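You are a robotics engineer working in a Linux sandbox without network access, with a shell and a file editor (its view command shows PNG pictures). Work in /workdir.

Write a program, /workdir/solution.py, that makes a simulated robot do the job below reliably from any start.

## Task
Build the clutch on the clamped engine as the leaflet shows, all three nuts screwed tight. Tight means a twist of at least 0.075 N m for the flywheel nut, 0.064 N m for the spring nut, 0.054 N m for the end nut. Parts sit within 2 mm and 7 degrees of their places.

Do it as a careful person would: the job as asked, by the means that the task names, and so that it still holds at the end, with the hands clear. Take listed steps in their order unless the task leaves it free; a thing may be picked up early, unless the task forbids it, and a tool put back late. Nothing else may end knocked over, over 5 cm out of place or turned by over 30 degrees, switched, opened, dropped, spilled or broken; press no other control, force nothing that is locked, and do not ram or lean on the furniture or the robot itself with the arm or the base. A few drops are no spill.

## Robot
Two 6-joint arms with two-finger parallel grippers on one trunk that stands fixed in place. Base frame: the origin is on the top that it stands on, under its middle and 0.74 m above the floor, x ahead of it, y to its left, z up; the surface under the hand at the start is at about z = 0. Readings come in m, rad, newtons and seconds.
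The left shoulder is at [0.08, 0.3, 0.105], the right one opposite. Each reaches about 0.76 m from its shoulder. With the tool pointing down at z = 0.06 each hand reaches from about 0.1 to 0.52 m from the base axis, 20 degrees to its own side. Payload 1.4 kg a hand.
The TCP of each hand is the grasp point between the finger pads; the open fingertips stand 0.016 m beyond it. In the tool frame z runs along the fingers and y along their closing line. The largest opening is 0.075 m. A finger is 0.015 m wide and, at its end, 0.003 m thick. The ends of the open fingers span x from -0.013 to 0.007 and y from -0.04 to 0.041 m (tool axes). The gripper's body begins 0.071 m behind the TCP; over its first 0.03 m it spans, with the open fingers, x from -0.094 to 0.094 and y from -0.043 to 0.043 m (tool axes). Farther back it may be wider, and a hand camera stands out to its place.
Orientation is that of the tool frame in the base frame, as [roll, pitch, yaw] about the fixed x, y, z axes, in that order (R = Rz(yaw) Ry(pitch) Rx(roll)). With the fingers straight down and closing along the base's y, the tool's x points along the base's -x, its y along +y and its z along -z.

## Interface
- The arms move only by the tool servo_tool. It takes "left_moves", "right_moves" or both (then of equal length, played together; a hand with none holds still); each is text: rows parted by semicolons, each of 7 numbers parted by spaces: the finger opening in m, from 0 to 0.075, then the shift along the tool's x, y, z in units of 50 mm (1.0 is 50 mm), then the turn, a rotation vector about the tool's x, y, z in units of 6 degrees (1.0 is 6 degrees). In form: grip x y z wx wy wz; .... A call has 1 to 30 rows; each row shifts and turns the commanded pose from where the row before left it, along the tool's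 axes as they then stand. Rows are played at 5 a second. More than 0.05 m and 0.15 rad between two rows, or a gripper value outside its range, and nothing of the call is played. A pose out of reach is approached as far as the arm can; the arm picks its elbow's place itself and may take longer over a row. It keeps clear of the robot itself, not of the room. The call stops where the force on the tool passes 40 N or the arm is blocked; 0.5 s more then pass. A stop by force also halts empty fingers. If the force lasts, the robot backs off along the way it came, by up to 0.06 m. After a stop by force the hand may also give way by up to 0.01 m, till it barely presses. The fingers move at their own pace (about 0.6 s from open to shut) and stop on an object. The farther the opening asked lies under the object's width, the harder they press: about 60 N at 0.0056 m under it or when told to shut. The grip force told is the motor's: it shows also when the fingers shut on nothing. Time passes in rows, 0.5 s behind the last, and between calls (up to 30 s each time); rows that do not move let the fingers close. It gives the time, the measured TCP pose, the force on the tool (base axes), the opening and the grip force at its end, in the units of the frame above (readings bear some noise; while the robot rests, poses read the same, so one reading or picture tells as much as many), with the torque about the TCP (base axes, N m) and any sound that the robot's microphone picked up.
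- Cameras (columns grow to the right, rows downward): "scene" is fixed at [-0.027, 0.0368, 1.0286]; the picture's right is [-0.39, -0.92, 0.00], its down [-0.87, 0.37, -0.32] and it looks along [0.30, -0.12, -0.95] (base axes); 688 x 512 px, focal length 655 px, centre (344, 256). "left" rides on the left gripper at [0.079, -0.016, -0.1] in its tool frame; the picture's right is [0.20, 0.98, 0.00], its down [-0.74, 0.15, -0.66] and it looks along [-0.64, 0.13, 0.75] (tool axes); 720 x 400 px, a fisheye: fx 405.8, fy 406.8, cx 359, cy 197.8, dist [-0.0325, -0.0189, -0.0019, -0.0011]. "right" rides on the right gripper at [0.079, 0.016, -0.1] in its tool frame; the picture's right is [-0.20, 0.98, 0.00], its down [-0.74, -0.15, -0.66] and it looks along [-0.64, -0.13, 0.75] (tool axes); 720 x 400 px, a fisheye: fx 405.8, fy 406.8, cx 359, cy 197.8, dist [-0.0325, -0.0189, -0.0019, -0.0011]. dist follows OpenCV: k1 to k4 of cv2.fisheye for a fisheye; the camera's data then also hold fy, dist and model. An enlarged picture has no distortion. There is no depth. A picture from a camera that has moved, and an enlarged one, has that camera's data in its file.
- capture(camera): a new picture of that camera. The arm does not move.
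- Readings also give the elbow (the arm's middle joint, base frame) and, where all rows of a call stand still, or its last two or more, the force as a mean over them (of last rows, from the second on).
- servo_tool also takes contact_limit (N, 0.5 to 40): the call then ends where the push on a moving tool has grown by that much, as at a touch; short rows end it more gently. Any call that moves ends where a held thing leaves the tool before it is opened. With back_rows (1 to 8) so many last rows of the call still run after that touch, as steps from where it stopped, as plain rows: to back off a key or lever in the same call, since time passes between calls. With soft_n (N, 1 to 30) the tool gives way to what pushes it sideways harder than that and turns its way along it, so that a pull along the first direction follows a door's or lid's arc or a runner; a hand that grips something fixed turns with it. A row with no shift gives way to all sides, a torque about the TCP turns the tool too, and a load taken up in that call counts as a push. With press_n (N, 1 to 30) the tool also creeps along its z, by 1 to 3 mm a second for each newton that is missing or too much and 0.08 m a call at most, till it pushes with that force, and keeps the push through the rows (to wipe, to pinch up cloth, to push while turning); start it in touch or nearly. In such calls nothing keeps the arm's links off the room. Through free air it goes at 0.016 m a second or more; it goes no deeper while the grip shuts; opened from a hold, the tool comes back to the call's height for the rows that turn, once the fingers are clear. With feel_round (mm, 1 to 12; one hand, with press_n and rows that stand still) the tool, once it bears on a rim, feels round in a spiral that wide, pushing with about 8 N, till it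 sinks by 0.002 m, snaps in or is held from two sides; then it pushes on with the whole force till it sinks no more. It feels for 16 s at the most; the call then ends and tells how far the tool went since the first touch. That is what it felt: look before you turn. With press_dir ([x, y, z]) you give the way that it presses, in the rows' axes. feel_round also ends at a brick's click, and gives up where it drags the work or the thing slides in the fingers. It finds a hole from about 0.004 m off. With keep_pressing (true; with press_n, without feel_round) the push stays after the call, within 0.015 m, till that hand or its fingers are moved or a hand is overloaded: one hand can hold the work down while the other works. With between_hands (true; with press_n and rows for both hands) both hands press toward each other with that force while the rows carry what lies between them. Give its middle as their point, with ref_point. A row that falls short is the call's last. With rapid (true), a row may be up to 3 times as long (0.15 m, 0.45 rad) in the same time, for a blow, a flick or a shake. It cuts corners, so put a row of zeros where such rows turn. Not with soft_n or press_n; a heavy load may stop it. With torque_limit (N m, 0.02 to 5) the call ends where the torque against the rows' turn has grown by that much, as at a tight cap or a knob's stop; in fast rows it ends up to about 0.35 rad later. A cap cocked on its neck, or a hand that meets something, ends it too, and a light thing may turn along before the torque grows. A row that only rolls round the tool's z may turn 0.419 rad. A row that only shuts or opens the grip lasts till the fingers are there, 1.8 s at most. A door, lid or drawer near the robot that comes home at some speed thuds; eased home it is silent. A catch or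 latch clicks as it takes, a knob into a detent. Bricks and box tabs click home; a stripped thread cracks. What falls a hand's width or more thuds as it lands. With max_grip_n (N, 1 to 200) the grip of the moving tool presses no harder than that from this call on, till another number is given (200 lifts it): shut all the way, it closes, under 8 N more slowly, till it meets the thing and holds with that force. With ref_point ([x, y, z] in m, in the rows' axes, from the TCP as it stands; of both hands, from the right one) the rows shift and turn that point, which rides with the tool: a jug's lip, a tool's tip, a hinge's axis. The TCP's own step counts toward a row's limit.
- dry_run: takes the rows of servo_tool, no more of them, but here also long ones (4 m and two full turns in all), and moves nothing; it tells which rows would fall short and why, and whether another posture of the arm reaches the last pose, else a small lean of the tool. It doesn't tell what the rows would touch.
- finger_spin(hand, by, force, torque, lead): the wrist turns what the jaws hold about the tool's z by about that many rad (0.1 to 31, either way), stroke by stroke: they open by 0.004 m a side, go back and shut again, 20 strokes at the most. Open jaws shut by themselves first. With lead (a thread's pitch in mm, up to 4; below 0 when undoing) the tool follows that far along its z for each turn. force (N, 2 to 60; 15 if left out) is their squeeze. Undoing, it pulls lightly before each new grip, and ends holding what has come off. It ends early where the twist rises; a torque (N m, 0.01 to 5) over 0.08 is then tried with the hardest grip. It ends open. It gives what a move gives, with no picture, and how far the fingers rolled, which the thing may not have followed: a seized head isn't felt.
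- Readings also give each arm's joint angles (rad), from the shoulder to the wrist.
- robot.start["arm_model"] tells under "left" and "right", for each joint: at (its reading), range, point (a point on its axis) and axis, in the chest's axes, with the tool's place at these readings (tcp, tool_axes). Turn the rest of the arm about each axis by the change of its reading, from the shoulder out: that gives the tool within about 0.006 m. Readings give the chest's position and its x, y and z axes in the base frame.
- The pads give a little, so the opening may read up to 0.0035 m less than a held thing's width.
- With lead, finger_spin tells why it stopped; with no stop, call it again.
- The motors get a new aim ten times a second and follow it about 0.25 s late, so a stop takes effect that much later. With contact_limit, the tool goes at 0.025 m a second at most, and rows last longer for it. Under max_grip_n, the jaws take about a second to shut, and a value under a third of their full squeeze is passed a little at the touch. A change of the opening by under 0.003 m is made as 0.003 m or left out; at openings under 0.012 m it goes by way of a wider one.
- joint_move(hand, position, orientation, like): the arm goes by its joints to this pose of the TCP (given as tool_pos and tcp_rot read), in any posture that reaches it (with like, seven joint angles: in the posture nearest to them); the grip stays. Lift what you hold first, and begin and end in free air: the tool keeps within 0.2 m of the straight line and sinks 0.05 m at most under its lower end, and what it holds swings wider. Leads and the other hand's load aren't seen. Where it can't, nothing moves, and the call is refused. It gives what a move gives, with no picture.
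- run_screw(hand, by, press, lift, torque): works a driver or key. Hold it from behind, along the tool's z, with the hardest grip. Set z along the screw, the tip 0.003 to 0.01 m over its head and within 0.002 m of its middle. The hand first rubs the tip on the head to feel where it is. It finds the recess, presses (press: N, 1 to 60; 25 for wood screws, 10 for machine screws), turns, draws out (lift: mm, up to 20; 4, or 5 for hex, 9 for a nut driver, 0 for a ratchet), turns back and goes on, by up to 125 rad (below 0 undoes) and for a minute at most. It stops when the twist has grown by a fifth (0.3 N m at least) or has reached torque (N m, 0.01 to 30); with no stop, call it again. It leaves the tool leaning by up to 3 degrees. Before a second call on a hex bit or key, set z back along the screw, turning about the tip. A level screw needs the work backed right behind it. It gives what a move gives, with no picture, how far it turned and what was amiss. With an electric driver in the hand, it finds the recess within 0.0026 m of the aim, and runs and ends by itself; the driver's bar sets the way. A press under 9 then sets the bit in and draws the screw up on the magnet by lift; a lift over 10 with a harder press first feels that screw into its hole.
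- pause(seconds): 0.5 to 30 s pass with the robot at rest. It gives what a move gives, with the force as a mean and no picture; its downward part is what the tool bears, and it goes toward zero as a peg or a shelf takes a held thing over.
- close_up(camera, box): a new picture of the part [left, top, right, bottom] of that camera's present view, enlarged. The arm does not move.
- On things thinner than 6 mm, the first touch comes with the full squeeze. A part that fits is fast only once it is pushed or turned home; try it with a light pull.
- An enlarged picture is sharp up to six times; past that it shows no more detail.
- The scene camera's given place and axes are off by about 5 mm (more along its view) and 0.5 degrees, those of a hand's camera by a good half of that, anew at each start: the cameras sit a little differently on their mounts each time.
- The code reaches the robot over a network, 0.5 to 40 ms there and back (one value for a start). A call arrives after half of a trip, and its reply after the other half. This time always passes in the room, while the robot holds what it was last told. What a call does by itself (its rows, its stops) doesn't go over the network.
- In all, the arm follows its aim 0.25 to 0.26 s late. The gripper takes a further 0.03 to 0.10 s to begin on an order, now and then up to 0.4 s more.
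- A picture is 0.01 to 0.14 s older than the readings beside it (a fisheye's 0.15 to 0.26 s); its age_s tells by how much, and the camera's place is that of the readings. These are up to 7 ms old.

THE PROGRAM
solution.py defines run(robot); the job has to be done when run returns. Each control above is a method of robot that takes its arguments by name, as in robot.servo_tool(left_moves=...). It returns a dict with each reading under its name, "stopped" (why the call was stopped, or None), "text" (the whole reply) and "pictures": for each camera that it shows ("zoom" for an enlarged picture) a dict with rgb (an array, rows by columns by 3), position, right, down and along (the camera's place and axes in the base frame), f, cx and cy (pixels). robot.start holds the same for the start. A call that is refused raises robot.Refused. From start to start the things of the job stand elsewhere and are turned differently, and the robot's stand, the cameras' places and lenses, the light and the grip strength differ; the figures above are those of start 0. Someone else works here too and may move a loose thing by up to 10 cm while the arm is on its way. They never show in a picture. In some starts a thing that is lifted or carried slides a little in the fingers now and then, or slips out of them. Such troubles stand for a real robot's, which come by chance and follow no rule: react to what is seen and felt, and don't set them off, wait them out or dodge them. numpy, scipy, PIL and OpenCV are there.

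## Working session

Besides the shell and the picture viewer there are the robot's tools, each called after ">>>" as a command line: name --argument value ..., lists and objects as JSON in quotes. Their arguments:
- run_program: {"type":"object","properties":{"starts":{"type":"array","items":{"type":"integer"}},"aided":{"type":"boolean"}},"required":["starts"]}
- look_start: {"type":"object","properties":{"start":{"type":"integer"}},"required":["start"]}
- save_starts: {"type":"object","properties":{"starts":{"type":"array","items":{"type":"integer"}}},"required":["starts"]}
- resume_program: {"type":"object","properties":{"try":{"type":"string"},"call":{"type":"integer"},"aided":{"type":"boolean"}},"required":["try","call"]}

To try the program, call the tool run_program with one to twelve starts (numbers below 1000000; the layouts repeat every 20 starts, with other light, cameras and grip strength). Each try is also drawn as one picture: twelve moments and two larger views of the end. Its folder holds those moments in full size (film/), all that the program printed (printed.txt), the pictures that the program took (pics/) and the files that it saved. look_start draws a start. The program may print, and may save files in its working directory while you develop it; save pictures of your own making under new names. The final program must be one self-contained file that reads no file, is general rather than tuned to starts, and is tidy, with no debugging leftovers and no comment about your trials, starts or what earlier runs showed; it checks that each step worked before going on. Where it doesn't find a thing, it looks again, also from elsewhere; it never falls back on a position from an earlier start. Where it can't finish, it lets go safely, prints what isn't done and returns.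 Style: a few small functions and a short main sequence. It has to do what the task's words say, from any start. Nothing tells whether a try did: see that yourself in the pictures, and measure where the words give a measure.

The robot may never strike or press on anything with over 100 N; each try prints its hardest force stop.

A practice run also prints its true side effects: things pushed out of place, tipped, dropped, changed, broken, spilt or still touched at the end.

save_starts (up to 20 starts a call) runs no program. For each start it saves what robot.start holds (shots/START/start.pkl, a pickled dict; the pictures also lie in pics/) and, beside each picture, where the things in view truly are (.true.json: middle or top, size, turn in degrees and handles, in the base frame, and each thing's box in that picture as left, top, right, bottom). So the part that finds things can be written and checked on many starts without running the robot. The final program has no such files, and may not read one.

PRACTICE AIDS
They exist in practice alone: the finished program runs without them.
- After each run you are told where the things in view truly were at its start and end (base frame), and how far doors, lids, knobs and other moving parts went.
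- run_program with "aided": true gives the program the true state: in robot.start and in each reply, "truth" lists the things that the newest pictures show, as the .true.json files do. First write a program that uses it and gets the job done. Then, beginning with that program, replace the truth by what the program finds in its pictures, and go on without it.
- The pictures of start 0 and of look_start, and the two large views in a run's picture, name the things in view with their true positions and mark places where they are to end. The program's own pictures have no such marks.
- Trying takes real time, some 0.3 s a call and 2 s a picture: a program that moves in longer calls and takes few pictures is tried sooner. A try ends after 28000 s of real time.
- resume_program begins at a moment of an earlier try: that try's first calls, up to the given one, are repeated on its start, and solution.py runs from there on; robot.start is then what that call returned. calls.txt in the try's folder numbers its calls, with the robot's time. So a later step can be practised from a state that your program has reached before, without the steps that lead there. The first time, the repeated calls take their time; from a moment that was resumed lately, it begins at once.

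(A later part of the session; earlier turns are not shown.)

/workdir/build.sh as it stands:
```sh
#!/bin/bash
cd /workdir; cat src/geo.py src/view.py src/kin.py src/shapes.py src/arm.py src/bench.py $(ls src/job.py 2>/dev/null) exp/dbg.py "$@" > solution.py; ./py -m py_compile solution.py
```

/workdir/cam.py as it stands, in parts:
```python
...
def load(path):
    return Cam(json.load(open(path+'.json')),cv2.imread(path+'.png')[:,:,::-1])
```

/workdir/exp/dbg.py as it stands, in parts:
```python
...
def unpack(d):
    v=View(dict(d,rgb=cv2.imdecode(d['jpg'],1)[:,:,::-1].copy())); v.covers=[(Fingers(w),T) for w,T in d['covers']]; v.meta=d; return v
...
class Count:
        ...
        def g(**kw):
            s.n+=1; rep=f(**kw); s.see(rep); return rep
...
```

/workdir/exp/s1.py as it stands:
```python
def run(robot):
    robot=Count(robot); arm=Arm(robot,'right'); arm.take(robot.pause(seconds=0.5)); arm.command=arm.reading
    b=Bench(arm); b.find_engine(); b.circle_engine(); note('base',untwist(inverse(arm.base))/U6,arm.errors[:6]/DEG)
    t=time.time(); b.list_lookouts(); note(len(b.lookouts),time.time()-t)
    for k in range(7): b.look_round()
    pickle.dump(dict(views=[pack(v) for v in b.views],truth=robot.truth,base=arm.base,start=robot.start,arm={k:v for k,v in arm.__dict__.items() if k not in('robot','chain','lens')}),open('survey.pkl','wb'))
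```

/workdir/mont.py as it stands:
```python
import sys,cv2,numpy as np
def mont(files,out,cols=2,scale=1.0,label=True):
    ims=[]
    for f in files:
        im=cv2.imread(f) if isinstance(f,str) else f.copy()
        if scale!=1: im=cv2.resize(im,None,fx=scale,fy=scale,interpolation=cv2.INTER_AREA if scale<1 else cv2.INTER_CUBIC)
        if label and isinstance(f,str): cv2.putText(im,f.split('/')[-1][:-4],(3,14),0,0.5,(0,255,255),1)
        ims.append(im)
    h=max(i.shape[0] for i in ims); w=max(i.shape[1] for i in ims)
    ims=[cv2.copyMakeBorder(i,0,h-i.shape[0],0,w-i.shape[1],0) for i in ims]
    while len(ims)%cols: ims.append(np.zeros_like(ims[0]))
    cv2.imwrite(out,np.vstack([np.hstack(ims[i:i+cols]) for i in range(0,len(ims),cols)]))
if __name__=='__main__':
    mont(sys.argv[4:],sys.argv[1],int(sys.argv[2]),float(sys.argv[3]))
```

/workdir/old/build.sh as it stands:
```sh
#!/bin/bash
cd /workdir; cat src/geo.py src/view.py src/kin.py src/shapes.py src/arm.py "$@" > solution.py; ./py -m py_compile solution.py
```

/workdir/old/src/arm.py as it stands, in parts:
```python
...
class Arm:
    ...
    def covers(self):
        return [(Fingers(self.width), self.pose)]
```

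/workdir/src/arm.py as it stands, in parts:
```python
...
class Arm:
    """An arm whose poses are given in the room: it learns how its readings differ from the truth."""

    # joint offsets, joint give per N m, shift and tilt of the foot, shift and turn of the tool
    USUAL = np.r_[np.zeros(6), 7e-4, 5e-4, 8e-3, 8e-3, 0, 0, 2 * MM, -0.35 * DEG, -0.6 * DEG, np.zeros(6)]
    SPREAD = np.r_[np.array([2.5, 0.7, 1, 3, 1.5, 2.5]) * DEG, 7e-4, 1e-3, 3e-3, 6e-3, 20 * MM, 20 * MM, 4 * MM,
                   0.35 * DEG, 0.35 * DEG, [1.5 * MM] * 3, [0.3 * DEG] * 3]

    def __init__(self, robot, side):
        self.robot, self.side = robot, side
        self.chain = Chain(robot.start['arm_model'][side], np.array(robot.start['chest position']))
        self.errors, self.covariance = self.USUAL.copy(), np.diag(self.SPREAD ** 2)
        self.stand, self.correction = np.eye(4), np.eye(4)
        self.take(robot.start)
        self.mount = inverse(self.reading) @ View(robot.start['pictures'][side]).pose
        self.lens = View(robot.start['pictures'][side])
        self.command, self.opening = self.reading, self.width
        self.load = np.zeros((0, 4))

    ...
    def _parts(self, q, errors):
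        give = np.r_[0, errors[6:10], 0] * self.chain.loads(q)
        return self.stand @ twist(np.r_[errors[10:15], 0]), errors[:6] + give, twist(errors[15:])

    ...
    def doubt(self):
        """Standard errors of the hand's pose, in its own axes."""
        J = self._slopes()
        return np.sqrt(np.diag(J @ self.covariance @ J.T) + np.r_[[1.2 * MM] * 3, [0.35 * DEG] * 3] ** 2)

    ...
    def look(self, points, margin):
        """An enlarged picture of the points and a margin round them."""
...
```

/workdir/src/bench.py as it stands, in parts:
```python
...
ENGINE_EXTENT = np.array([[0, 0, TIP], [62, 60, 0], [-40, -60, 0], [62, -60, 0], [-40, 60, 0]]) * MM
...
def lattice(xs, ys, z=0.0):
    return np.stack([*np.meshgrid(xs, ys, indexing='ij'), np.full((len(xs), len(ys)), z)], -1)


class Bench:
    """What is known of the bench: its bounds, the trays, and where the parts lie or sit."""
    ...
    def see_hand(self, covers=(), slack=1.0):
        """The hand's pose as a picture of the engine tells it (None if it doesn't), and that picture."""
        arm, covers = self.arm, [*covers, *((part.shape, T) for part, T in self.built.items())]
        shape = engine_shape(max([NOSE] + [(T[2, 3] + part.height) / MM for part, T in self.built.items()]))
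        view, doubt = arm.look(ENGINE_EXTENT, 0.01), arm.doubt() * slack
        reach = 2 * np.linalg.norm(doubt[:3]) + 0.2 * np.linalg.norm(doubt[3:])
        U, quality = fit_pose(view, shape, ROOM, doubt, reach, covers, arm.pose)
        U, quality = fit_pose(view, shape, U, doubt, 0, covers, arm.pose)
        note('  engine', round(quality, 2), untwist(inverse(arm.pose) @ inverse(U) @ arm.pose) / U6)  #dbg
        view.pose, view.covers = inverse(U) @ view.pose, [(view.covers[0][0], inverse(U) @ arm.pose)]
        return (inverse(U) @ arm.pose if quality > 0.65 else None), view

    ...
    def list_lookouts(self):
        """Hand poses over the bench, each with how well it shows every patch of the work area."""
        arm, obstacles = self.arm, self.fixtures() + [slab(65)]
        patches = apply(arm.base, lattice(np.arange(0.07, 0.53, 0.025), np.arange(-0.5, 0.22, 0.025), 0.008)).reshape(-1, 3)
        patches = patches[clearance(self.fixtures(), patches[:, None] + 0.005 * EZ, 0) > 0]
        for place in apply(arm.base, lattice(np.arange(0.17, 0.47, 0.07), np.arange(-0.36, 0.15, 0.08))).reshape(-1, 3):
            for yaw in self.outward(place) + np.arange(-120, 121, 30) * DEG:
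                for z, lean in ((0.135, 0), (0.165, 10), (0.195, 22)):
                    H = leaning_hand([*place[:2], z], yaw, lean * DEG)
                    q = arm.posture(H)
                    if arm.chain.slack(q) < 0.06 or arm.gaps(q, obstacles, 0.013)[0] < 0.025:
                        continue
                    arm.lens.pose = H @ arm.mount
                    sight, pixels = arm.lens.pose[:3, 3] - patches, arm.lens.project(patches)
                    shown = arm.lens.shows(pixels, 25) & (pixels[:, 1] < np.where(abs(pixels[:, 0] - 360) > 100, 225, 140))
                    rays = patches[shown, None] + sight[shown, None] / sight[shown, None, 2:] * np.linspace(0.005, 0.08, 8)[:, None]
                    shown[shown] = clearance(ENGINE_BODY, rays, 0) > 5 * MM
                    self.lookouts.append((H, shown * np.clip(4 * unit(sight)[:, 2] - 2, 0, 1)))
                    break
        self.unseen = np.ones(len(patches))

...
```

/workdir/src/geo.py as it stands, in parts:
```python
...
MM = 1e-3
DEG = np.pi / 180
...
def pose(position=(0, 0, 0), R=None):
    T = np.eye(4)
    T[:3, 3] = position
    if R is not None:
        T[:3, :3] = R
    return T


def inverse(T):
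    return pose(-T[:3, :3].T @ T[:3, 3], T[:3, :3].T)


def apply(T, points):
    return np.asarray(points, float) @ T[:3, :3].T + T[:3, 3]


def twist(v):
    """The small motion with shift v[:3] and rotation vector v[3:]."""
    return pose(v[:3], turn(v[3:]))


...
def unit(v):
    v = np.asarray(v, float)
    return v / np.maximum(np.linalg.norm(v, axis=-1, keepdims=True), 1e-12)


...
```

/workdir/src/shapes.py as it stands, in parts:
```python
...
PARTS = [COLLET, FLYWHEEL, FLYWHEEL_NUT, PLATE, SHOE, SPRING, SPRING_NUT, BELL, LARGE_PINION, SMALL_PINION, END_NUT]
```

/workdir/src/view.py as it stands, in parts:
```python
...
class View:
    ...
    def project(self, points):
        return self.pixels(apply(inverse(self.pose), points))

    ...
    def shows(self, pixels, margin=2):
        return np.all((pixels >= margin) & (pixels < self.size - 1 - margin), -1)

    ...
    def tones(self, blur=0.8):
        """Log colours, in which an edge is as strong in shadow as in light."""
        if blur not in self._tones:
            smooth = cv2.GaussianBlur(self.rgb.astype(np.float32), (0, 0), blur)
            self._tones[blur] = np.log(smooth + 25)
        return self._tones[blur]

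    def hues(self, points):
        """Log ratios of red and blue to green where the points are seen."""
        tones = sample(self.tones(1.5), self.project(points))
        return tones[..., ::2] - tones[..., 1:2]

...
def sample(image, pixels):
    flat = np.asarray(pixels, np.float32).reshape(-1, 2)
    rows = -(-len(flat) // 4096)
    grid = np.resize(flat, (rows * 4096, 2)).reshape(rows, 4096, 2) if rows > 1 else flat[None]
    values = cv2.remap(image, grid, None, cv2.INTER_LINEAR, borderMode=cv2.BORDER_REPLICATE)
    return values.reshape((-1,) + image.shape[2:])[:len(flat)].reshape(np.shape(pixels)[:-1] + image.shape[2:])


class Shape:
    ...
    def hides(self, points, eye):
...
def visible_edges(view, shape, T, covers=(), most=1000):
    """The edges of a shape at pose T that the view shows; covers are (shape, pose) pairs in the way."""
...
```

>>> run_program --starts '[2,9]' --aided true

```text
start 2: the program ran to its end; ended at 93 s after 53 calls; force stops 0; side effects: none; picture: runs/023_start2/film.png
truly, at the start (base frame, m): brass collet middle [0.172, -0.039, 0.021], turned -38.0 degrees; blue flywheel middle [0.356, -0.201, 0.013], turned 156.0 degrees; pressure plate middle [0.196, -0.086, 0.019], turned 37.0 degrees; yellow clutch shoe middle [0.331, -0.347, 0.02], turned 60.0 degrees; clutch spring middle [0.286, -0.227, 0.005], turned 69.0 degrees; two-speed clutch bell middle [0.303, 0.13, 0.021], turned -145.0 degrees; large pinion middle [0.422, -0.305, 0.021], turned 160.0 degrees; small pinion middle [0.285, -0.041, 0.021], turned -173.0 degrees; flywheel nut middle [0.367, -0.086, 0.015], turned 80.0 degrees; spring nut middle [0.376, -0.326, 0.021], turned -65.0 degrees; end nut middle [0.217, -0.017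, 0.022], turned -63.0 degrees; short coil spring middle [0.379, 0.238, 0.032], turned 120.0 degrees; long coil spring middle [0.427, 0.238, 0.034], turned -20.0 degrees; thin spring collar middle [0.379, 0.288, 0.013], turned -90.0 degrees; thick spring collar middle [0.427, 0.288, 0.016], turned -90.0 degrees; spring cup middle [0.379, 0.338, 0.015], turned -90.0 degrees
truly, at the end (base frame, m): brass collet middle [0.172, -0.039, 0.021], turned -38.0 degrees; blue flywheel middle [0.356, -0.201, 0.013], turned 156.0 degrees; pressure plate middle [0.196, -0.086, 0.019], turned 37.0 degrees; yellow clutch shoe middle [0.331, -0.347, 0.02], turned 60.0 degrees; clutch spring middle [0.286, -0.227, 0.005], turned 69.0 degrees; two-speed clutch bell middle [0.303, 0.13, 0.021], turned -145.0 degrees; large pinion middle [0.422, -0.305, 0.021], turned 160.0 degrees; small pinion middle [0.285, -0.041, 0.021], turned -173.0 degrees; flywheel nut middle [0.367, -0.086, 0.015], turned 80.0 degrees; spring nut middle [0.376, -0.326, 0.021], turned -65.0 degrees; end nut middle [0.217, -0.017, 0.022], turned -63.0 degrees; short coil spring middle [0.379, 0.238, 0.032], turned 120.0 degrees; long coil spring middle [0.427, 0.238, 0.034], turned -20.0 degrees; thin spring collar middle [0.379, 0.288, 0.013], turned -90.0 degrees; thick spring collar middle [0.427, 0.288, 0.016], turned -90.0 degrees; spring cup middle [0.379, 0.338, 0.015], turned -90.0 degrees

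start 9: the program crashed; ended at 1 s after 3 calls; force stops 0; side effects: none; picture: runs/023_start9/film.png
truly, at the start (base frame, m): brass collet middle [0.355, -0.058, 0.021], turned -80.0 degrees; blue flywheel middle [0.249, -0.248, 0.008], turned 54.0 degrees; pressure plate middle [0.341, -0.108, 0.019], turned -5.0 degrees; yellow clutch shoe middle [0.281, -0.384, 0.02], turned 33.0 degrees; clutch spring middle [0.438, -0.312, 0.005], turned -148.0 degrees; two-speed clutch bell middle [0.259, -0.135, 0.021], turned -118.0 degrees; large pinion middle [0.381, -0.388, 0.021], turned 133.0 degrees; small pinion middle [0.438, -0.134, 0.021], turned 145.0 degrees; flywheel nut middle [0.363, -0.204, 0.015], turned -152.0 degrees; spring nut middle [0.331, -0.386, 0.021], turned -92.0 degrees; end nut middle [0.403, -0.071, 0.022], turned -105.0 degrees; spring cup middle [0.379, 0.238, 0.015], turned -90.0 degrees; spring cup middle [0.427, 0.238, 0.015], turned -90.0 degrees; spring cup middle [0.331, 0.238, 0.015], turned -90.0 degrees; thick spring collar middle [0.427, 0.188, 0.016], turned -90.0 degrees; thin spring collar middle [0.379, 0.188, 0.013], turned -90.0 degrees
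truly, at the end (base frame, m): brass collet middle [0.355, -0.058, 0.021], turned -80.0 degrees; blue flywheel middle [0.249, -0.248, 0.008], turned 54.0 degrees; pressure plate middle [0.341, -0.108, 0.019], turned -5.0 degrees; yellow clutch shoe middle [0.281, -0.384, 0.02], turned 33.0 degrees; clutch spring middle [0.438, -0.312, 0.005], turned -148.0 degrees; two-speed clutch bell middle [0.259, -0.135, 0.021], turned -118.0 degrees; large pinion middle [0.381, -0.388, 0.021], turned 133.0 degrees; small pinion middle [0.438, -0.134, 0.021], turned 145.0 degrees; flywheel nut middle [0.363, -0.204, 0.015], turned -152.0 degrees; spring nut middle [0.331, -0.386, 0.021], turned -92.0 degrees; end nut middle [0.403, -0.071, 0.022], turned -105.0 degrees; spring cup middle [0.379, 0.238, 0.015], turned -90.0 degrees; spring cup middle [0.427, 0.238, 0.015], turned -90.0 degrees; spring cup middle [0.331, 0.238, 0.015], turned -90.0 degrees; thick spring collar middle [0.427, 0.188, 0.016], turned -90.0 degrees; thin spring collar middle [0.379, 0.188, 0.013], turned -90.0 degrees
Traceback (most recent call last):
  File "solution.py", line 1020, in run
    b=Bench(arm); b.find_engine(); b.circle_engine(); note('base',untwist(inverse(arm.base))/U6,arm.errors[:6]/DEG)
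                  ~~~~~~~~~~~~~^^
  File "solution.py", line 925, in find_engine
    arm.glide(leaning_hand([arm.pose[0, 3] - 0.01, arm.pose[1, 3], 0.195], 0, 22 * DEG))
    ~~~~~~~~~^^^^^^^^^^^^^^^^^^^^^^^^^^^^^^^^^^^^^^^^^^^^^^^^^^^^^^^^^^^^^^^^^^^^^^^^^^^
  File "solution.py", line 741, in glide
    return self.shift(self.chain.forward(q), **options)
           ~~~~~~~~~~^^^^^^^^^^^^^^^^^^^^^^^^^^^^^^^^^^
  File "solution.py", line 734, in shift
    return self.play([self.command @ twist(change * (i + 1) / n) for i in range(n)] + [command] * rest, **options)
           ~~~~~~~~~^^^^^^^^^^^^^^^^^^^^^^^^^^^^^^^^^^^^^^^^^^^^^^^^^^^^^^^^^^^^^^^^^^^^^^^^^^^^^^^^^^^^^^^^^^^^^^
  File "solution.py", line 715, in play
    reply = self.take(self.robot.servo_tool(**{self.side + '_moves': '; '.join(rows)}, **options))
                      ~~~~~~~~~~~~~~~~~~~~~^^^^^^^^^^^^^^^^^^^^^^^^^^^^^^^^^^^^^^^^^^^^^^^^^^^^^^
  File "solution.py", line 1016, in g
    s.n+=1; rep=f(**kw); s.see(rep); return rep
                ~^^^^^^
Refused: 0.0751 is not a number from 0 to 0.075
```

```bash
cd /workdir && for d in runs/023* runs/024*; do echo $d; cat $d/log.txt; tail -5 $d/printed.txt; done
```

```text
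runs/023_start2
[2 1] mount 0.919 [-0.44  1.9   2.98 -0.1   0.05 -0.33]
[6 7] spot engine [ 0.42 -0.13  0.  ] [0.86, 0.38, 0.49, 0.42] 0.866 [ 339.68 -131.74   11.91    0.94   -0.62   -3.34]
[8 13]   engine 0.86 [-2.49 -7.38 -0.49  0.34  0.33 -0.07]
[10 17]   engine 0.85 [-0.54  0.41  0.08  0.01 -0.06 -0.23]
[12 23]   engine 0.85 [-0.67 -1.34 -0.05  0.11 -0.04 -0.1 ]
[14 29]   engine 0.92 [-1.62 -0.78  0.89  0.09 -0.18 -0.16]
[14 29] base [ 333.9  -147.57   -1.42    0.21    0.74   -3.33] [-3.27 -0.36  0.66  1.21  0.27 -3.52]
[14 29] 117 1.465
[16 34] lookout [-0.1   0.02  0.14] 168 unseen 0.757 295
[21 42] lookout [-0.1   0.1   0.14] -2 unseen 0.56 202
[27 53] lookout [ 0.05 -0.05  0.14] 171 unseen 0.424 134
[33 64] lookout [-0.17  0.18  0.14] 15 unseen 0.319 91
[39 73] lookout [-0.03  0.11  0.14] 169 unseen 0.237 57
[44 80] lookout [-0.02 -0.13  0.14] 128 unseen 0.18 36
[50 93] lookout [-0.1   0.18  0.14] -25 unseen 0.134 24
runs/023_start9
[2 1] mount 0.935 [-1.52 -1.55 -3.37  0.01  0.13 -0.14]
           ~~~~~~~~~~~~^^
Refused: 0.0751 is not a number from 0 to 0.075
runs/024*cat: 'runs/024*/log.txt': No such file or directory
tail: cannot open 'runs/024*/printed.txt' for reading: No such file or directory
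```

```bash
cd /workdir && python3 - <<'E'
s=open('src/arm.py').read()
a=s.index('    # joint offsets, joint give'); b=s.index('    def __init__(self, robot, side)')
s=s[:a]+'''    # joint offsets, joint give per N m, shift and turn of the foot, shift and turn of the tool
    USUAL = np.r_[np.zeros(6), 7e-4, 5e-4, 8e-3, 8e-3, 0, 0, 2 * MM, -0.35 * DEG, -0.6 * DEG, np.zeros(7)]
    SPREAD = np.r_[np.array([0.7, 0.7, 1, 3, 1.5, 2.5]) * DEG, 7e-4, 1e-3, 3e-3, 6e-3, 30 * MM, 30 * MM, 4 * MM,
                   0.35 * DEG, 0.35 * DEG, 4 * DEG, [1.5 * MM] * 3, [0.3 * DEG] * 3]

'''+s[b:]
s=s.replace("self.stand @ twist(np.r_[errors[10:15], 0]), errors[:6] + give, twist(errors[15:])","self.stand @ twist(errors[10:16]), errors[:6] + give, twist(errors[16:])")
s=s.replace("self.command, self.opening = self.reading, self.width","self.command, self.opening = self.reading, 0.075")
open('src/arm.py','w').write(s)
s=open('src/bench.py').read()
s=s.replace("view, doubt = arm.look(ENGINE_EXTENT, 0.01), arm.doubt() * slack","view, doubt = arm.look(ENGINE_EXTENT, 0.01), arm.doubt() * slack")
s=s.replace("((0.135, 0), (0.165, 10), (0.195, 22))","((0.195, 15), (0.165, 6), (0.135, 0), (0.165, 15))")
open('src/bench.py','w').write(s)
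E
./build.sh exp/s1.py
```

```text
(no output)
```

>>> run_program --starts '[3,8,9,12,15,16,19]' --aided true

```text
start 3: the program ran to its end; ended at 83 s after 53 calls; force stops 0; side effects: none; picture: runs/024_start3/film.png
truly, at the start (base frame, m): brass collet middle [0.219, -0.006, 0.021], turned -72.0 degrees; blue flywheel middle [0.291, -0.23, 0.016], turned -84.0 degrees; pressure plate middle [0.213, -0.058, 0.019], turned 3.0 degrees; yellow clutch shoe middle [0.278, -0.314, 0.02], turned 2.0 degrees; clutch spring middle [0.238, 0.113, 0.005], turned 24.0 degrees; two-speed clutch bell middle [0.154, 0.07, 0.021], turned -16.0 degrees; large pinion middle [0.362, -0.369, 0.021], turned 102.0 degrees; small pinion middle [0.312, -0.07, 0.021], turned 153.0 degrees; spring nut middle [0.32, -0.342, 0.021], turned -123.0 degrees; end nut middle [0.269, -0.013, 0.022], turned -97.0 degrees; spring cup middle [0.377, 0.288, 0.015], turned -90.0 degrees; thick spring collar middle [0.377, 0.238, 0.016], turned -90.0 degrees; spring cup middle [0.329, 0.288, 0.015], turned -90.0 degrees; thin spring collar middle [0.329, 0.238, 0.013], turned -90.0 degrees; long coil spring middle [0.377, 0.188, 0.034], turned -20.0 degrees; short coil spring middle [0.329, 0.188, 0.032], turned 120.0 degrees
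truly, at the end (base frame, m): brass collet middle [0.219, -0.006, 0.021], turned -72.0 degrees; blue flywheel middle [0.291, -0.23, 0.016], turned -84.0 degrees; pressure plate middle [0.213, -0.058, 0.019], turned 3.0 degrees; yellow clutch shoe middle [0.278, -0.314, 0.02], turned 2.0 degrees; clutch spring middle [0.238, 0.113, 0.005], turned 24.0 degrees; two-speed clutch bell middle [0.154, 0.07, 0.021], turned -16.0 degrees; large pinion middle [0.362, -0.369, 0.021], turned 102.0 degrees; small pinion middle [0.312, -0.07, 0.021], turned 153.0 degrees; flywheel nut middle [0.144, -0.132, 0.007], turned 149.0 degrees; spring nut middle [0.32, -0.342, 0.021], turned -123.0 degrees; end nut middle [0.269, -0.013, 0.022], turned -97.0 degrees; spring cup middle [0.377, 0.288, 0.015], turned -90.0 degrees; thick spring collar middle [0.377, 0.238, 0.016], turned -90.0 degrees; spring cup middle [0.329, 0.288, 0.015], turned -90.0 degrees; thin spring collar middle [0.329, 0.238, 0.013], turned -90.0 degrees; long coil spring middle [0.377, 0.188, 0.034], turned -20.0 degrees

start 8: the program ran to its end; ended at 79 s after 50 calls; force stops 0; side effects: none; picture: runs/024_start8/film.png
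truly, at the start (base frame, m): brass collet middle [0.322, 0.139, 0.021], turned -50.0 degrees; blue flywheel middle [0.413, -0.002, 0.008], turned 58.0 degrees; pressure plate middle [0.335, 0.089, 0.019], turned 25.0 degrees; yellow clutch shoe middle [0.207, -0.265, 0.02], turned 49.0 degrees; clutch spring middle [0.449, -0.064, 0.005], turned -55.0 degrees; two-speed clutch bell middle [0.335, -0.006, 0.025], turned 51.0 degrees; large pinion middle [0.304, -0.24, 0.021], turned 149.0 degrees; small pinion middle [0.432, 0.114, 0.021], turned 175.0 degrees; flywheel nut middle [0.291, -0.173, 0.007], turned -161.0 degrees; spring nut middle [0.255, -0.252, 0.021], turned -76.0 degrees; end nut middle [0.37, 0.152, 0.022], turned -75.0 degrees; short coil spring middle [0.379, 0.288, 0.032], turned 120.0 degrees; long coil spring middle [0.427, 0.288, 0.034], turned -20.0 degrees; short coil spring middle [0.331, 0.288, 0.032], turned 50.0 degrees; thin spring collar middle [0.379, 0.338, 0.013], turned -90.0 degrees; thick spring collar middle [0.427, 0.338, 0.016], turned -90.0 degrees
truly, at the end (base frame, m): brass collet middle [0.322, 0.139, 0.021], turned -50.0 degrees; blue flywheel middle [0.413, -0.002, 0.008], turned 58.0 degrees; pressure plate middle [0.335, 0.089, 0.019], turned 25.0 degrees; clutch spring middle [0.449, -0.064, 0.005], turned -55.0 degrees; two-speed clutch bell middle [0.335, -0.006, 0.025], turned 51.0 degrees; large pinion middle [0.304, -0.24, 0.021], turned 149.0 degrees; small pinion middle [0.432, 0.114, 0.021], turned 175.0 degrees; flywheel nut middle [0.291, -0.173, 0.007], turned -161.0 degrees; spring nut middle [0.255, -0.252, 0.021], turned -76.0 degrees; end nut middle [0.37, 0.152, 0.022], turned -75.0 degrees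; short coil spring middle [0.379, 0.288, 0.032], turned 120.0 degrees; long coil spring middle [0.427, 0.288, 0.034], turned -20.0 degrees; short coil spring middle [0.331, 0.288, 0.032], turned 50.0 degrees; thin spring collar middle [0.379, 0.338, 0.013], turned -90.0 degrees; thick spring collar middle [0.427, 0.338, 0.016], turned -90.0 degrees; spring board middle [0.355, 0.338, 0.011], turned -90.0 degrees

start 9: the program ran to its end; ended at 78 s after 52 calls; force stops 0; side effects: none; picture: runs/024_start9/film.png
truly, at the start (base frame, m): brass collet middle [0.355, -0.058, 0.021], turned -80.0 degrees; blue flywheel middle [0.249, -0.248, 0.008], turned 54.0 degrees; pressure plate middle [0.341, -0.108, 0.019], turned -5.0 degrees; yellow clutch shoe middle [0.281, -0.384, 0.02], turned 33.0 degrees; clutch spring middle [0.438, -0.312, 0.005], turned -148.0 degrees; two-speed clutch bell middle [0.259, -0.135, 0.021], turned -118.0 degrees; large pinion middle [0.381, -0.388, 0.021], turned 133.0 degrees; small pinion middle [0.438, -0.134, 0.021], turned 145.0 degrees; flywheel nut middle [0.363, -0.204, 0.015], turned -152.0 degrees; spring nut middle [0.331, -0.386, 0.021], turned -92.0 degrees; end nut middle [0.403, -0.071, 0.022], turned -105.0 degrees; spring cup middle [0.379, 0.238, 0.015], turned -90.0 degrees; spring cup middle [0.427, 0.238, 0.015], turned -90.0 degrees; spring cup middle [0.331, 0.238, 0.015], turned -90.0 degrees; thick spring collar middle [0.427, 0.188, 0.016], turned -90.0 degrees; thin spring collar middle [0.379, 0.188, 0.013], turned -90.0 degrees
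truly, at the end (base frame, m): brass collet middle [0.355, -0.058, 0.021], turned -80.0 degrees; blue flywheel middle [0.249, -0.248, 0.008], turned 54.0 degrees; pressure plate middle [0.341, -0.108, 0.019], turned -5.0 degrees; yellow clutch shoe middle [0.281, -0.384, 0.02], turned 33.0 degrees; two-speed clutch bell middle [0.259, -0.135, 0.021], turned -118.0 degrees; large pinion middle [0.381, -0.388, 0.021], turned 133.0 degrees; small pinion middle [0.438, -0.134, 0.021], turned 145.0 degrees; flywheel nut middle [0.363, -0.204, 0.015], turned -152.0 degrees; spring nut middle [0.331, -0.386, 0.021], turned -92.0 degrees; end nut middle [0.403, -0.071, 0.022], turned -105.0 degrees; spring cup middle [0.379, 0.238, 0.015], turned -90.0 degrees; spring cup middle [0.427, 0.238, 0.015], turned -90.0 degrees; spring cup middle [0.331, 0.238, 0.015], turned -90.0 degrees; thick spring collar middle [0.427, 0.188, 0.016], turned -90.0 degrees; thin spring collar middle [0.379, 0.188, 0.013], turned -90.0 degrees; spring board middle [0.355, 0.188, 0.011], turned -90.0 degrees

start 12: the program ran to its end; ended at 74 s after 50 calls; force stops 0; side effects: none; picture: runs/024_start12/film.png
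truly, at the start (base frame, m): brass collet middle [0.24, -0.019, 0.021], turned -65.0 degrees; blue flywheel middle [0.188, -0.299, 0.008], turned -20.0 degrees; pressure plate middle [0.24, -0.071, 0.019], turned 10.0 degrees; yellow clutch shoe middle [0.271, -0.333, 0.02], turned 62.0 degrees; clutch spring middle [0.258, 0.042, 0.005], turned -159.0 degrees; two-speed clutch bell middle [0.304, 0.078, 0.021], turned -85.0 degrees; large pinion middle [0.361, -0.288, 0.021], turned 162.0 degrees; small pinion middle [0.34, -0.07, 0.021], turned 160.0 degrees; flywheel nut middle [0.255, -0.174, 0.015], turned -165.0 degrees; spring nut middle [0.316, -0.31, 0.021], turned -63.0 degrees; end nut middle [0.29, -0.018, 0.022], turned -90.0 degrees; spring cup middle [0.377, 0.288, 0.015], turned -90.0 degrees; thick spring collar middle [0.377, 0.238, 0.016], turned -90.0 degrees; spring cup middle [0.329, 0.288, 0.015], turned -90.0 degrees; thin spring collar middle [0.329, 0.238, 0.013], turned -90.0 degrees; long coil spring middle [0.377, 0.188, 0.034], turned -20.0 degrees
truly, at the end (base frame, m): brass collet middle [0.24, -0.019, 0.021], turned -65.0 degrees; blue flywheel middle [0.188, -0.299, 0.008], turned -20.0 degrees; pressure plate middle [0.24, -0.071, 0.019], turned 10.0 degrees; yellow clutch shoe middle [0.271, -0.333, 0.02], turned 62.0 degrees; clutch spring middle [0.258, 0.042, 0.005], turned -159.0 degrees; two-speed clutch bell middle [0.304, 0.078, 0.021], turned -85.0 degrees; large pinion middle [0.361, -0.288, 0.021], turned 162.0 degrees; small pinion middle [0.34, -0.07, 0.021], turned 160.0 degrees; flywheel nut middle [0.255, -0.174, 0.015], turned -165.0 degrees; spring nut middle [0.316, -0.31, 0.021], turned -63.0 degrees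; end nut middle [0.29, -0.018, 0.022], turned -90.0 degrees; spring cup middle [0.377, 0.288, 0.015], turned -90.0 degrees; thick spring collar middle [0.377, 0.238, 0.016], turned -90.0 degrees; spring cup middle [0.329, 0.288, 0.015], turned -90.0 degrees; thin spring collar middle [0.329, 0.238, 0.013], turned -90.0 degrees; long coil spring middle [0.377, 0.188, 0.034], turned -20.0 degrees

start 15: the program ran to its end; ended at 87 s after 55 calls; force stops 0; side effects: none; picture: runs/024_start15/film.png
truly, at the start (base frame, m): brass collet middle [0.251, 0.048, 0.021], turned -56.0 degrees; blue flywheel middle [0.229, -0.279, 0.008], turned -142.0 degrees; pressure plate middle [0.259, -0.003, 0.019], turned 19.0 degrees; yellow clutch shoe middle [0.323, -0.238, 0.02], turned 41.0 degrees; clutch spring middle [0.434, 0.056, 0.005], turned 147.0 degrees; two-speed clutch bell middle [0.373, 0.16, 0.021], turned -103.0 degrees; large pinion middle [0.422, -0.227, 0.021], turned 141.0 degrees; small pinion middle [0.357, 0.012, 0.021], turned 169.0 degrees; flywheel nut middle [0.342, -0.094, 0.015], turned -157.0 degrees; spring nut middle [0.373, -0.233, 0.021], turned -84.0 degrees; end nut middle [0.3, 0.056, 0.022], turned -81.0 degrees; thick spring collar middle [0.427, 0.288, 0.016], turned -90.0 degrees; short coil spring middle [0.379, 0.238, 0.032], turned 120.0 degrees; thin spring collar middle [0.379, 0.288, 0.013], turned -90.0 degrees; long coil spring middle [0.427, 0.238, 0.034], turned -20.0 degrees; spring cup middle [0.379, 0.338, 0.015], turned -90.0 degrees
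truly, at the end (base frame, m): brass collet middle [0.251, 0.048, 0.021], turned -56.0 degrees; blue flywheel middle [0.229, -0.279, 0.008], turned -142.0 degrees; pressure plate middle [0.259, -0.003, 0.019], turned 19.0 degrees; yellow clutch shoe middle [0.323, -0.238, 0.02], turned 41.0 degrees; clutch spring middle [0.434, 0.056, 0.005], turned 147.0 degrees; two-speed clutch bell middle [0.373, 0.16, 0.021], turned -103.0 degrees; large pinion middle [0.422, -0.227, 0.021], turned 141.0 degrees; small pinion middle [0.357, 0.012, 0.021], turned 169.0 degrees; flywheel nut middle [0.342, -0.094, 0.015], turned -157.0 degrees; spring nut middle [0.373, -0.233, 0.021], turned -84.0 degrees; end nut middle [0.3, 0.056, 0.022], turned -81.0 degrees; thick spring collar middle [0.427, 0.288, 0.016], turned -90.0 degrees; thin spring collar middle [0.379, 0.288, 0.013], turned -90.0 degrees; short coil spring middle [0.379, 0.238, 0.032], turned 120.0 degrees; long coil spring middle [0.427, 0.238, 0.034], turned -20.0 degrees; spring cup middle [0.379, 0.338, 0.015], turned -90.0 degrees

start 16: the program ran to its end; ended at 82 s after 52 calls; force stops 0; side effects: none; picture: runs/024_start16/film.png
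truly, at the start (base frame, m): brass collet middle [0.34, 0.068, 0.021], turned -68.0 degrees; blue flywheel middle [0.371, -0.108, 0.013], turned -140.0 degrees; pressure plate middle [0.337, 0.016, 0.019], turned 7.0 degrees; yellow clutch shoe middle [0.32, -0.354, 0.02], turned 41.0 degrees; clutch spring middle [0.22, -0.146, 0.005], turned 107.0 degrees; two-speed clutch bell middle [0.128, -0.01, 0.021], turned -104.0 degrees; large pinion middle [0.419, -0.344, 0.021], turned 141.0 degrees; small pinion middle [0.437, 0.01, 0.021], turned 157.0 degrees; spring nut middle [0.369, -0.349, 0.021], turned -84.0 degrees; end nut middle [0.39, 0.065, 0.022], turned -93.0 degrees; spring cup middle [0.379, 0.288, 0.015], turned -90.0 degrees; spring cup middle [0.427, 0.288, 0.015], turned -90.0 degrees; thin spring collar middle [0.379, 0.238, 0.013], turned -90.0 degrees; thick spring collar middle [0.427, 0.238, 0.016], turned -90.0 degrees; spring cup middle [0.331, 0.288, 0.015], turned -90.0 degrees; spring board middle [0.355, 0.238, 0.011], turned -90.0 degrees
truly, at the end (base frame, m): brass collet middle [0.34, 0.068, 0.021], turned -68.0 degrees; blue flywheel middle [0.371, -0.108, 0.013], turned -140.0 degrees; pressure plate middle [0.337, 0.016, 0.019], turned 7.0 degrees; yellow clutch shoe middle [0.32, -0.354, 0.02], turned 41.0 degrees; clutch spring middle [0.22, -0.146, 0.005], turned 107.0 degrees; two-speed clutch bell middle [0.128, -0.01, 0.021], turned -104.0 degrees; large pinion middle [0.419, -0.344, 0.021], turned 141.0 degrees; small pinion middle [0.437, 0.01, 0.021], turned 157.0 degrees; flywheel nut middle [0.208, -0.229, 0.007], turned -81.0 degrees; spring nut middle [0.369, -0.349, 0.021], turned -84.0 degrees; end nut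 middle [0.39, 0.065, 0.022], turned -93.0 degrees; spring cup middle [0.379, 0.288, 0.015], turned -90.0 degrees; spring cup middle [0.427, 0.288, 0.015], turned -90.0 degrees; thin spring collar middle [0.379, 0.238, 0.013], turned -90.0 degrees; thick spring collar middle [0.427, 0.238, 0.016], turned -90.0 degrees; spring cup middle [0.331, 0.288, 0.015], turned -90.0 degrees

start 19: the program ran to its end; ended at 89 s after 54 calls; force stops 0; side effects: none; picture: runs/024_start19/film.png
truly, at the start (base frame, m): brass collet middle [0.198, 0.059, 0.021], turned -35.0 degrees; blue flywheel middle [0.174, -0.272, 0.008], turned 61.0 degrees; pressure plate middle [0.225, 0.014, 0.019], turned 40.0 degrees; yellow clutch shoe middle [0.28, -0.224, 0.02], turned 4.0 degrees; clutch spring middle [0.419, 0.107, 0.005], turned -8.0 degrees; two-speed clutch bell middle [0.323, 0.135, 0.025], turned -99.0 degrees; large pinion middle [0.366, -0.275, 0.021], turned 104.0 degrees; small pinion middle [0.311, 0.065, 0.021], turned -170.0 degrees; flywheel nut middle [0.168, -0.065, 0.007], turned -16.0 degrees; spring nut middle [0.323, -0.25, 0.021], turned -121.0 degrees; end nut middle [0.242, 0.084, 0.022], turned -60.0 degrees; long coil spring middle [0.377, 0.288, 0.034], turned -20.0 degrees; short coil spring middle [0.329, 0.288, 0.032], turned 120.0 degrees; thick spring collar middle [0.377, 0.338, 0.016], turned -90.0 degrees; thin spring collar middle [0.329, 0.338, 0.013], turned -90.0 degrees; spring cup middle [0.377, 0.388, 0.015], turned -90.0 degrees
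truly, at the end (base frame, m): brass collet middle [0.198, 0.059, 0.021], turned -35.0 degrees; blue flywheel middle [0.174, -0.272, 0.008], turned 61.0 degrees; pressure plate middle [0.225, 0.014, 0.019], turned 40.0 degrees; yellow clutch shoe middle [0.28, -0.224, 0.02], turned 4.0 degrees; clutch spring middle [0.419, 0.107, 0.005], turned -8.0 degrees; two-speed clutch bell middle [0.323, 0.135, 0.025], turned -99.0 degrees; large pinion middle [0.366, -0.275, 0.021], turned 104.0 degrees; small pinion middle [0.311, 0.065, 0.021], turned -170.0 degrees; flywheel nut middle [0.168, -0.065, 0.007], turned -16.0 degrees; spring nut middle [0.323, -0.25, 0.021], turned -121.0 degrees; end nut middle [0.242, 0.084, 0.022], turned -60.0 degrees; long coil spring middle [0.377, 0.288, 0.034], turned -20.0 degrees; short coil spring middle [0.329, 0.288, 0.032], turned 120.0 degrees; thick spring collar middle [0.377, 0.338, 0.016], turned -90.0 degrees; thin spring collar middle [0.329, 0.338, 0.013], turned -90.0 degrees; spring cup middle [0.377, 0.388, 0.015], turned -90.0 degrees
```

```bash
cd /workdir && for d in runs/024*; do echo $d; grep -h "mount\|spot\|base" $d/log.txt | cut -c1-150; grep -h "  engine" $d/log.txt | awk '{printf $4" "}'; grep -h lookout $d/log.txt | awk '{printf $NF" "}'; echo; tail -1 $d/printed.txt; done
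```

```text
runs/024_start12
[2 1] mount 0.877 [ 0.62  0.47  2.59 -0.4   0.16  0.05]
[6 7] spot engine [ 0.36 -0.18  0.  ] [0.39, 0.9, 0.65, 0.34] 0.899 [ 284.47 -179.58    8.27   -0.66   -1.33    1.16]
[14 26] base [ 276.81 -178.09   -2.41    0.16    0.66    0.57] [ 0.01 -0.06  0.8   0.65 -0.24  0.52]
0.84 0.89 0.84 0.91 234 165 106 63 32 19 12 
runs/024_start15
[2 1] mount 0.913 [ 0.13  0.24 -2.55  0.09  0.09  0.02]
[6 7] spot engine [ 0.36 -0.16  0.  ] [0.46, 0.52, 0.3, 0.28] 0.56 [ 304.66 -146.26   -2.74   -1.35    5.77   -3.72]
[9 12] spot engine [ 0.38 -0.16  0.  ] [0.91, 0.9, 0.48, 0.51] 0.907 [ 316.77 -153.39   -3.11   -2.97    5.2    -1.24]
[17 31] base [ 357.64 -129.7    -3.81    0.26    0.62   -0.11] [ 0.07 -0.04 -0.05 -5.74 -0.12 -1.05]
0.84 0.89 0.84 0.91 338 252 188 131 94 64 48 
runs/024_start16
[2 1] mount 0.91 [-1.52 -0.06 -3.24 -0.21  0.06  0.01]
[6 7] spot engine [ 0.41 -0.19  0.  ] [0.91, 0.45, 0.5, 0.39] 0.903 [ 337.07 -186.62    7.61   -1.43   -1.14   -0.99]
[14 27] base [ 326.92 -176.07   -2.11    0.18    0.6     0.29] [-0.09 -0.08  0.51  0.88 -1.78 -1.2 ]
0.88 0.92 0.86 0.91 287 208 144 78 47 30 17 
runs/024_start19
[2 1] mount 0.972 [ 1.79  0.17  6.82  0.12 -0.07 -0.06]
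[6 7] spot engine [ 0.37 -0.1   0.  ] [0.38, 0.33, 0.36, 0.25] 0.427 [296.69 -76.74  -5.75   2.6   -2.23  -4.97]
[9 12] spot engine [ 0.35 -0.08  0.  ] [0.94, 0.94, 0.32, 0.47] 0.942 [284.4  -75.9    7.16   0.37  -0.21  -3.47]
[17 31] base [277.26 -82.83  -0.01   0.15   0.62   0.07] [-0.25 -0.41  0.49  0.66 -0.61 -3.75]
0.92 0.82 0.9 0.85 230 157 80 47 30 18 11 
runs/024_start3
[2 1] mount 0.917 [ 0.49  1.65  4.03 -0.05 -0.04 -0.47]
[6 7] spot engine [ 0.35 -0.18  0.  ] [0.65, 0.92, 0.47, 0.37] 0.92 [ 283.1  -183.71    5.9    -1.27   -1.06    1.58]
[14 26] base [ 277.5  -176.18   -2.46    0.27    0.6     0.88] [ 0.04 -0.19  0.71  0.26 -1.23  0.54]
0.87 0.9 0.85 0.9 238 170 109 67 37 26 19 
runs/024_start8
[2 1] mount 0.962 [-0.37  3.    2.89 -0.13 -0.25 -0.52]
[6 7] spot engine [ 0.4  -0.09  0.  ] [0.91, 0.32, 0.92, 0.29] 0.921 [331.24 -85.33   2.31  -1.95  -1.08   1.4 ]
[14 29] base [327.59 -74.28  -2.17   0.26   0.59   0.6 ] [ 0.05 -0.18  0.65  0.33 -1.58  0.98]
0.9 0.85 0.87 0.92 279 200 133 83 44 25 17 
runs/024_start9
[2 1] mount 0.935 [-1.52 -1.55 -3.37  0.01  0.13 -0.14]
[6 7] spot engine [ 0.4  -0.24  0.  ] [0.94, 0.56, 0.94, 0.52] 0.941 [ 329.18 -233.7     3.28   -0.72    0.81   -0.84]
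[14 26] base [ 335.02 -228.87   -2.3     0.06    0.57   -0.32] [-0.   -0.2   0.19 -0.65 -0.63 -0.53]
0.89 0.91 0.89 0.92 308 225 152 92 58 33 22 
```

```bash
cd /workdir && cp dev.py old/dev.py && cat > dev.py <<'E'
import pickle,glob,json,sys,time,os
for _f in ['src/geo','src/view','src/kin','src/shapes','src/arm','src/bench','src/job','exp/dbg']:
    if os.path.exists(f'/workdir/{_f}.py'): exec(compile(open(f'/workdir/{_f}.py').read(),f'/workdir/{_f}.py','exec'))
from mont import mont
def note(*a): 
    if VERB[0]: print(*[round(float(x),3) if isinstance(x,float) else x for x in a])
VERB=[True]
def keep(v,*a,**k): return v
def loadpic(path): return unpack(pickle.load(open(path,'rb')))
def overlay(view,items,scale=1,covers=(),im=None):
    if im is None:
        im=(255*(view.rgb[:,:,::-1]/255.)**0.75).astype(np.uint8)
        if scale!=1: im=cv2.resize(im,None,fx=scale,fy=scale,interpolation=cv2.INTER_CUBIC)
    for k,(shape,T) in enumerate(items):
        P,t=visible_edges(view,shape,T,covers)
        for u in view.project(apply(T,P)):
            u=(u+0.5)*scale-0.5
            cv2.circle(im,tuple(int(round(x*16)) for x in u),14,[(0,255,255),(0,0,255),(255,0,255),(0,255,0)][k%4],-1,cv2.LINE_AA,4)
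    return im
def start(s): return pickle.load(open(f'/workdir/shots/{s}/start.pkl','rb'))
def truth(s):
    d={}
    for c in ['scene','right','left']:
        for t in json.load(open(f'/workdir/shots/{s%20}/pics/000_{c}.true.json'))['things']: d[t['name']]=t
    return d
_EX={0:.3355,1:.3355,2:.3355,3:.2855,4:.3355,5:.2855,6:.2855,7:.2855,8:.3355,9:.3355,10:.2855,11:.3355,12:.2855,13:.3355,14:.3355,15:.3355,16:.3355,17:.2855,18:.2855,19:.2855}
_EY={0:-.131,1:-.131,2:-.131,3:-.181,4:-.131,5:-.081,6:-.181,7:-.081,8:-.081,9:-.231,10:-.081,11:-.131,12:-.181,13:-.131,14:-.131,15:-.131,16:-.181,17:-.131,18:-.081,19:-.081}
def engine_at(s): return np.array([_EX[s%20],_EY[s%20],0])
NAMED={p.name:p for p in PARTS}
def survey(path):
    path=sorted(glob.glob(f'/workdir/runs/{path}*'))[0]; d=pickle.load(open(path+'/survey.pkl','rb')); s=int(path.split('start')[-1])
    class R: start=d['start']
    A=Arm(R,'right'); A.__dict__.update(d['arm']); b=Bench(A); b.views=[unpack(v) for v in d['views']]
    return b,{p:np.array(d['truth'][p.name]['centre'])-engine_at(s) for p in PARTS if p.name in d['truth']},d['truth']
def pics(run):
    d=sorted(glob.glob(f'/workdir/runs/{run}*'))[0]; return {int(f[-7:-4]):f for f in sorted(glob.glob(d+'/pic[0-9]*.pkl'))}
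def show(run,ids,out='v/a.png',size=360,cols=4,fit=True):
    F=pics(run); ims=[]
    for i in ids:
        v=loadpic(F[i]); m=v.meta; items=[]
        if fit and m.get('fit') is not None: items=[(NAMED[m['name']].shape,m['fit'])]
        im=overlay(v,items); im=cv2.resize(im,(size,size*im.shape[0]//im.shape[1]),interpolation=cv2.INTER_AREA)
        cv2.putText(im,f"{i} {m.get('name','')[-12:]} {m.get('what','')} {m.get('quality',0):.2f}",(3,14),0,0.5,(0,255,255),1); ims.append(im)
    mont(ims,out,cols)
E
cat > /tmp/a.py <<'E'
from dev import *
ims=[]
for run in ('024_start15','024_start19'):
    b,T,_=survey(run); g=lattice(np.arange(0.3,-0.32,-0.001),np.arange(0.42,-0.42,-0.001),0.009)
    best=np.zeros(g.shape[:2]); im=np.zeros(g.shape,np.uint8)
    for v in b.views:
        px=v.project(g); ok=v.shows(px)&(apply(inverse(v.pose),g)[...,2]>0); st=unit(v.pose[:3,3]-g)[...,2]*ok
        c,U=v.covers[0]; sub=g[::8,::8]; h=c.hides(apply(inverse(U),sub.reshape(-1,3)),apply(inverse(U),v.pose[:3,3])).reshape(sub.shape[:2])
        st*=~cv2.dilate(cv2.resize(h.astype(np.uint8),g.shape[1::-1],interpolation=0),np.ones((25,25))).astype(bool)
        m=st>best; im[m]=sample(v.rgb,px)[m][:,::-1]; best[m]=st[m]
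    im=(255*(im/255.)**0.75).astype(np.uint8)
    for p,c in T.items(): cv2.circle(im,(int((0.42-c[1])*1000),int((0.3-c[0])*1000)),int(p.radius*1000)+3,(0,255,255),1)
    ims.append(im)
mont(ims,'v/a.png',2,0.95)
E
./py /tmp/a.py
```

```text
(no output)
```

View /workdir/v/a.png

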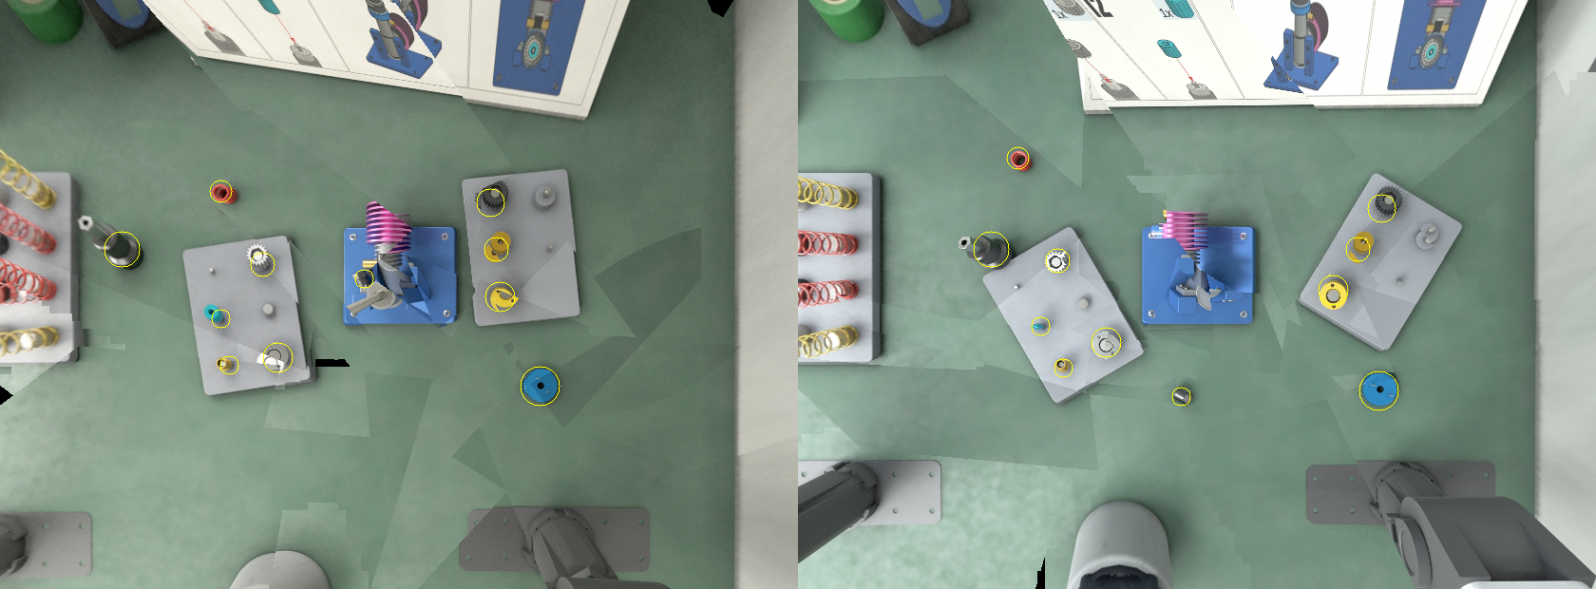

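```bash
cd /workdir && cat > /tmp/a.py <<'E'
from dev import *
H={p:[] for p in PARTS}
for run in sorted(glob.glob('runs/024_start*'))+['runs/023_start2']:
    b,T,tr=survey(run[5:]+'' if False else run[5:]) if not run.endswith('start1') else None
    g=lattice(np.arange(-0.2,0.1,0.01),np.arange(-0.3,0.25,0.01)).reshape(-1,3)
    hs=np.concatenate([v.hues(g[v.shows(v.project(g))]) for v in b.views]); m=np.median(hs,0); gr=-hs.mean(1)
    print(run,m,np.percentile(gr[gr>0.08],[5,25,50,95]),np.median(hs[(gr<0.06)&(gr>-0.15)],0))
    for p,c in T.items():
        a=np.arange(16)*np.pi/8; P=c+np.c_[np.cos(a),np.sin(a),0*a]*p.radius*0.65+[0,0,min(p.height*0.3,0.003)]
        for v in b.views:
            if v.shows(v.project(P),10).all() and not v.covers[0][0].hides(apply(inverse(v.covers[0][1]),P),apply(inverse(v.covers[0][1]),v.pose[:3,3])).any():
                H[p].append(np.r_[np.median(v.hues(P),0),np.median(sample(v.tones(),v.project(P)).mean(1))-np.median(v.tones().mean(2))])
for p in PARTS: h=np.array(H[p]); print(p.name,len(h),np.percentile(h,[15,50,85],axis=0).T.tolist().__repr__()[:0],*np.percentile(h,[15,50,85],axis=0).T)
E
./py /tmp/a.py
```

```text
runs/024_start12 [-0.22 -0.1 ] [0.13 0.16 0.17 0.19] [-0.06  0.05]
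runs/024_start15 [-0.17 -0.14] [0.13 0.16 0.17 0.2 ] [-0.02  0.  ]Traceback (most recent call last):
  File "/tmp/a.py", line 6, in <module>
    hs=np.concatenate([v.hues(g[v.shows(v.project(g))]) for v in b.views]); m=np.median(hs,0); gr=-hs.mean(1)
                       ~~~~~~^^^^^^^^^^^^^^^^^^^^^^^^^^
  File "/workdir/src/view.py", line 63, in hues
    tones = sample(self.tones(1.5), self.project(points))
  File "/workdir/src/view.py", line 85, in sample
    values = cv2.remap(image, grid, None, cv2.INTER_LINEAR, borderMode=cv2.BORDER_REPLICATE)
cv2.error: OpenCV(4.12.0) /io/opencv/modules/imgproc/src/imgwarp.cpp:1703: error: (-215:Assertion failed) !_map1.empty() in function 'remap'
```

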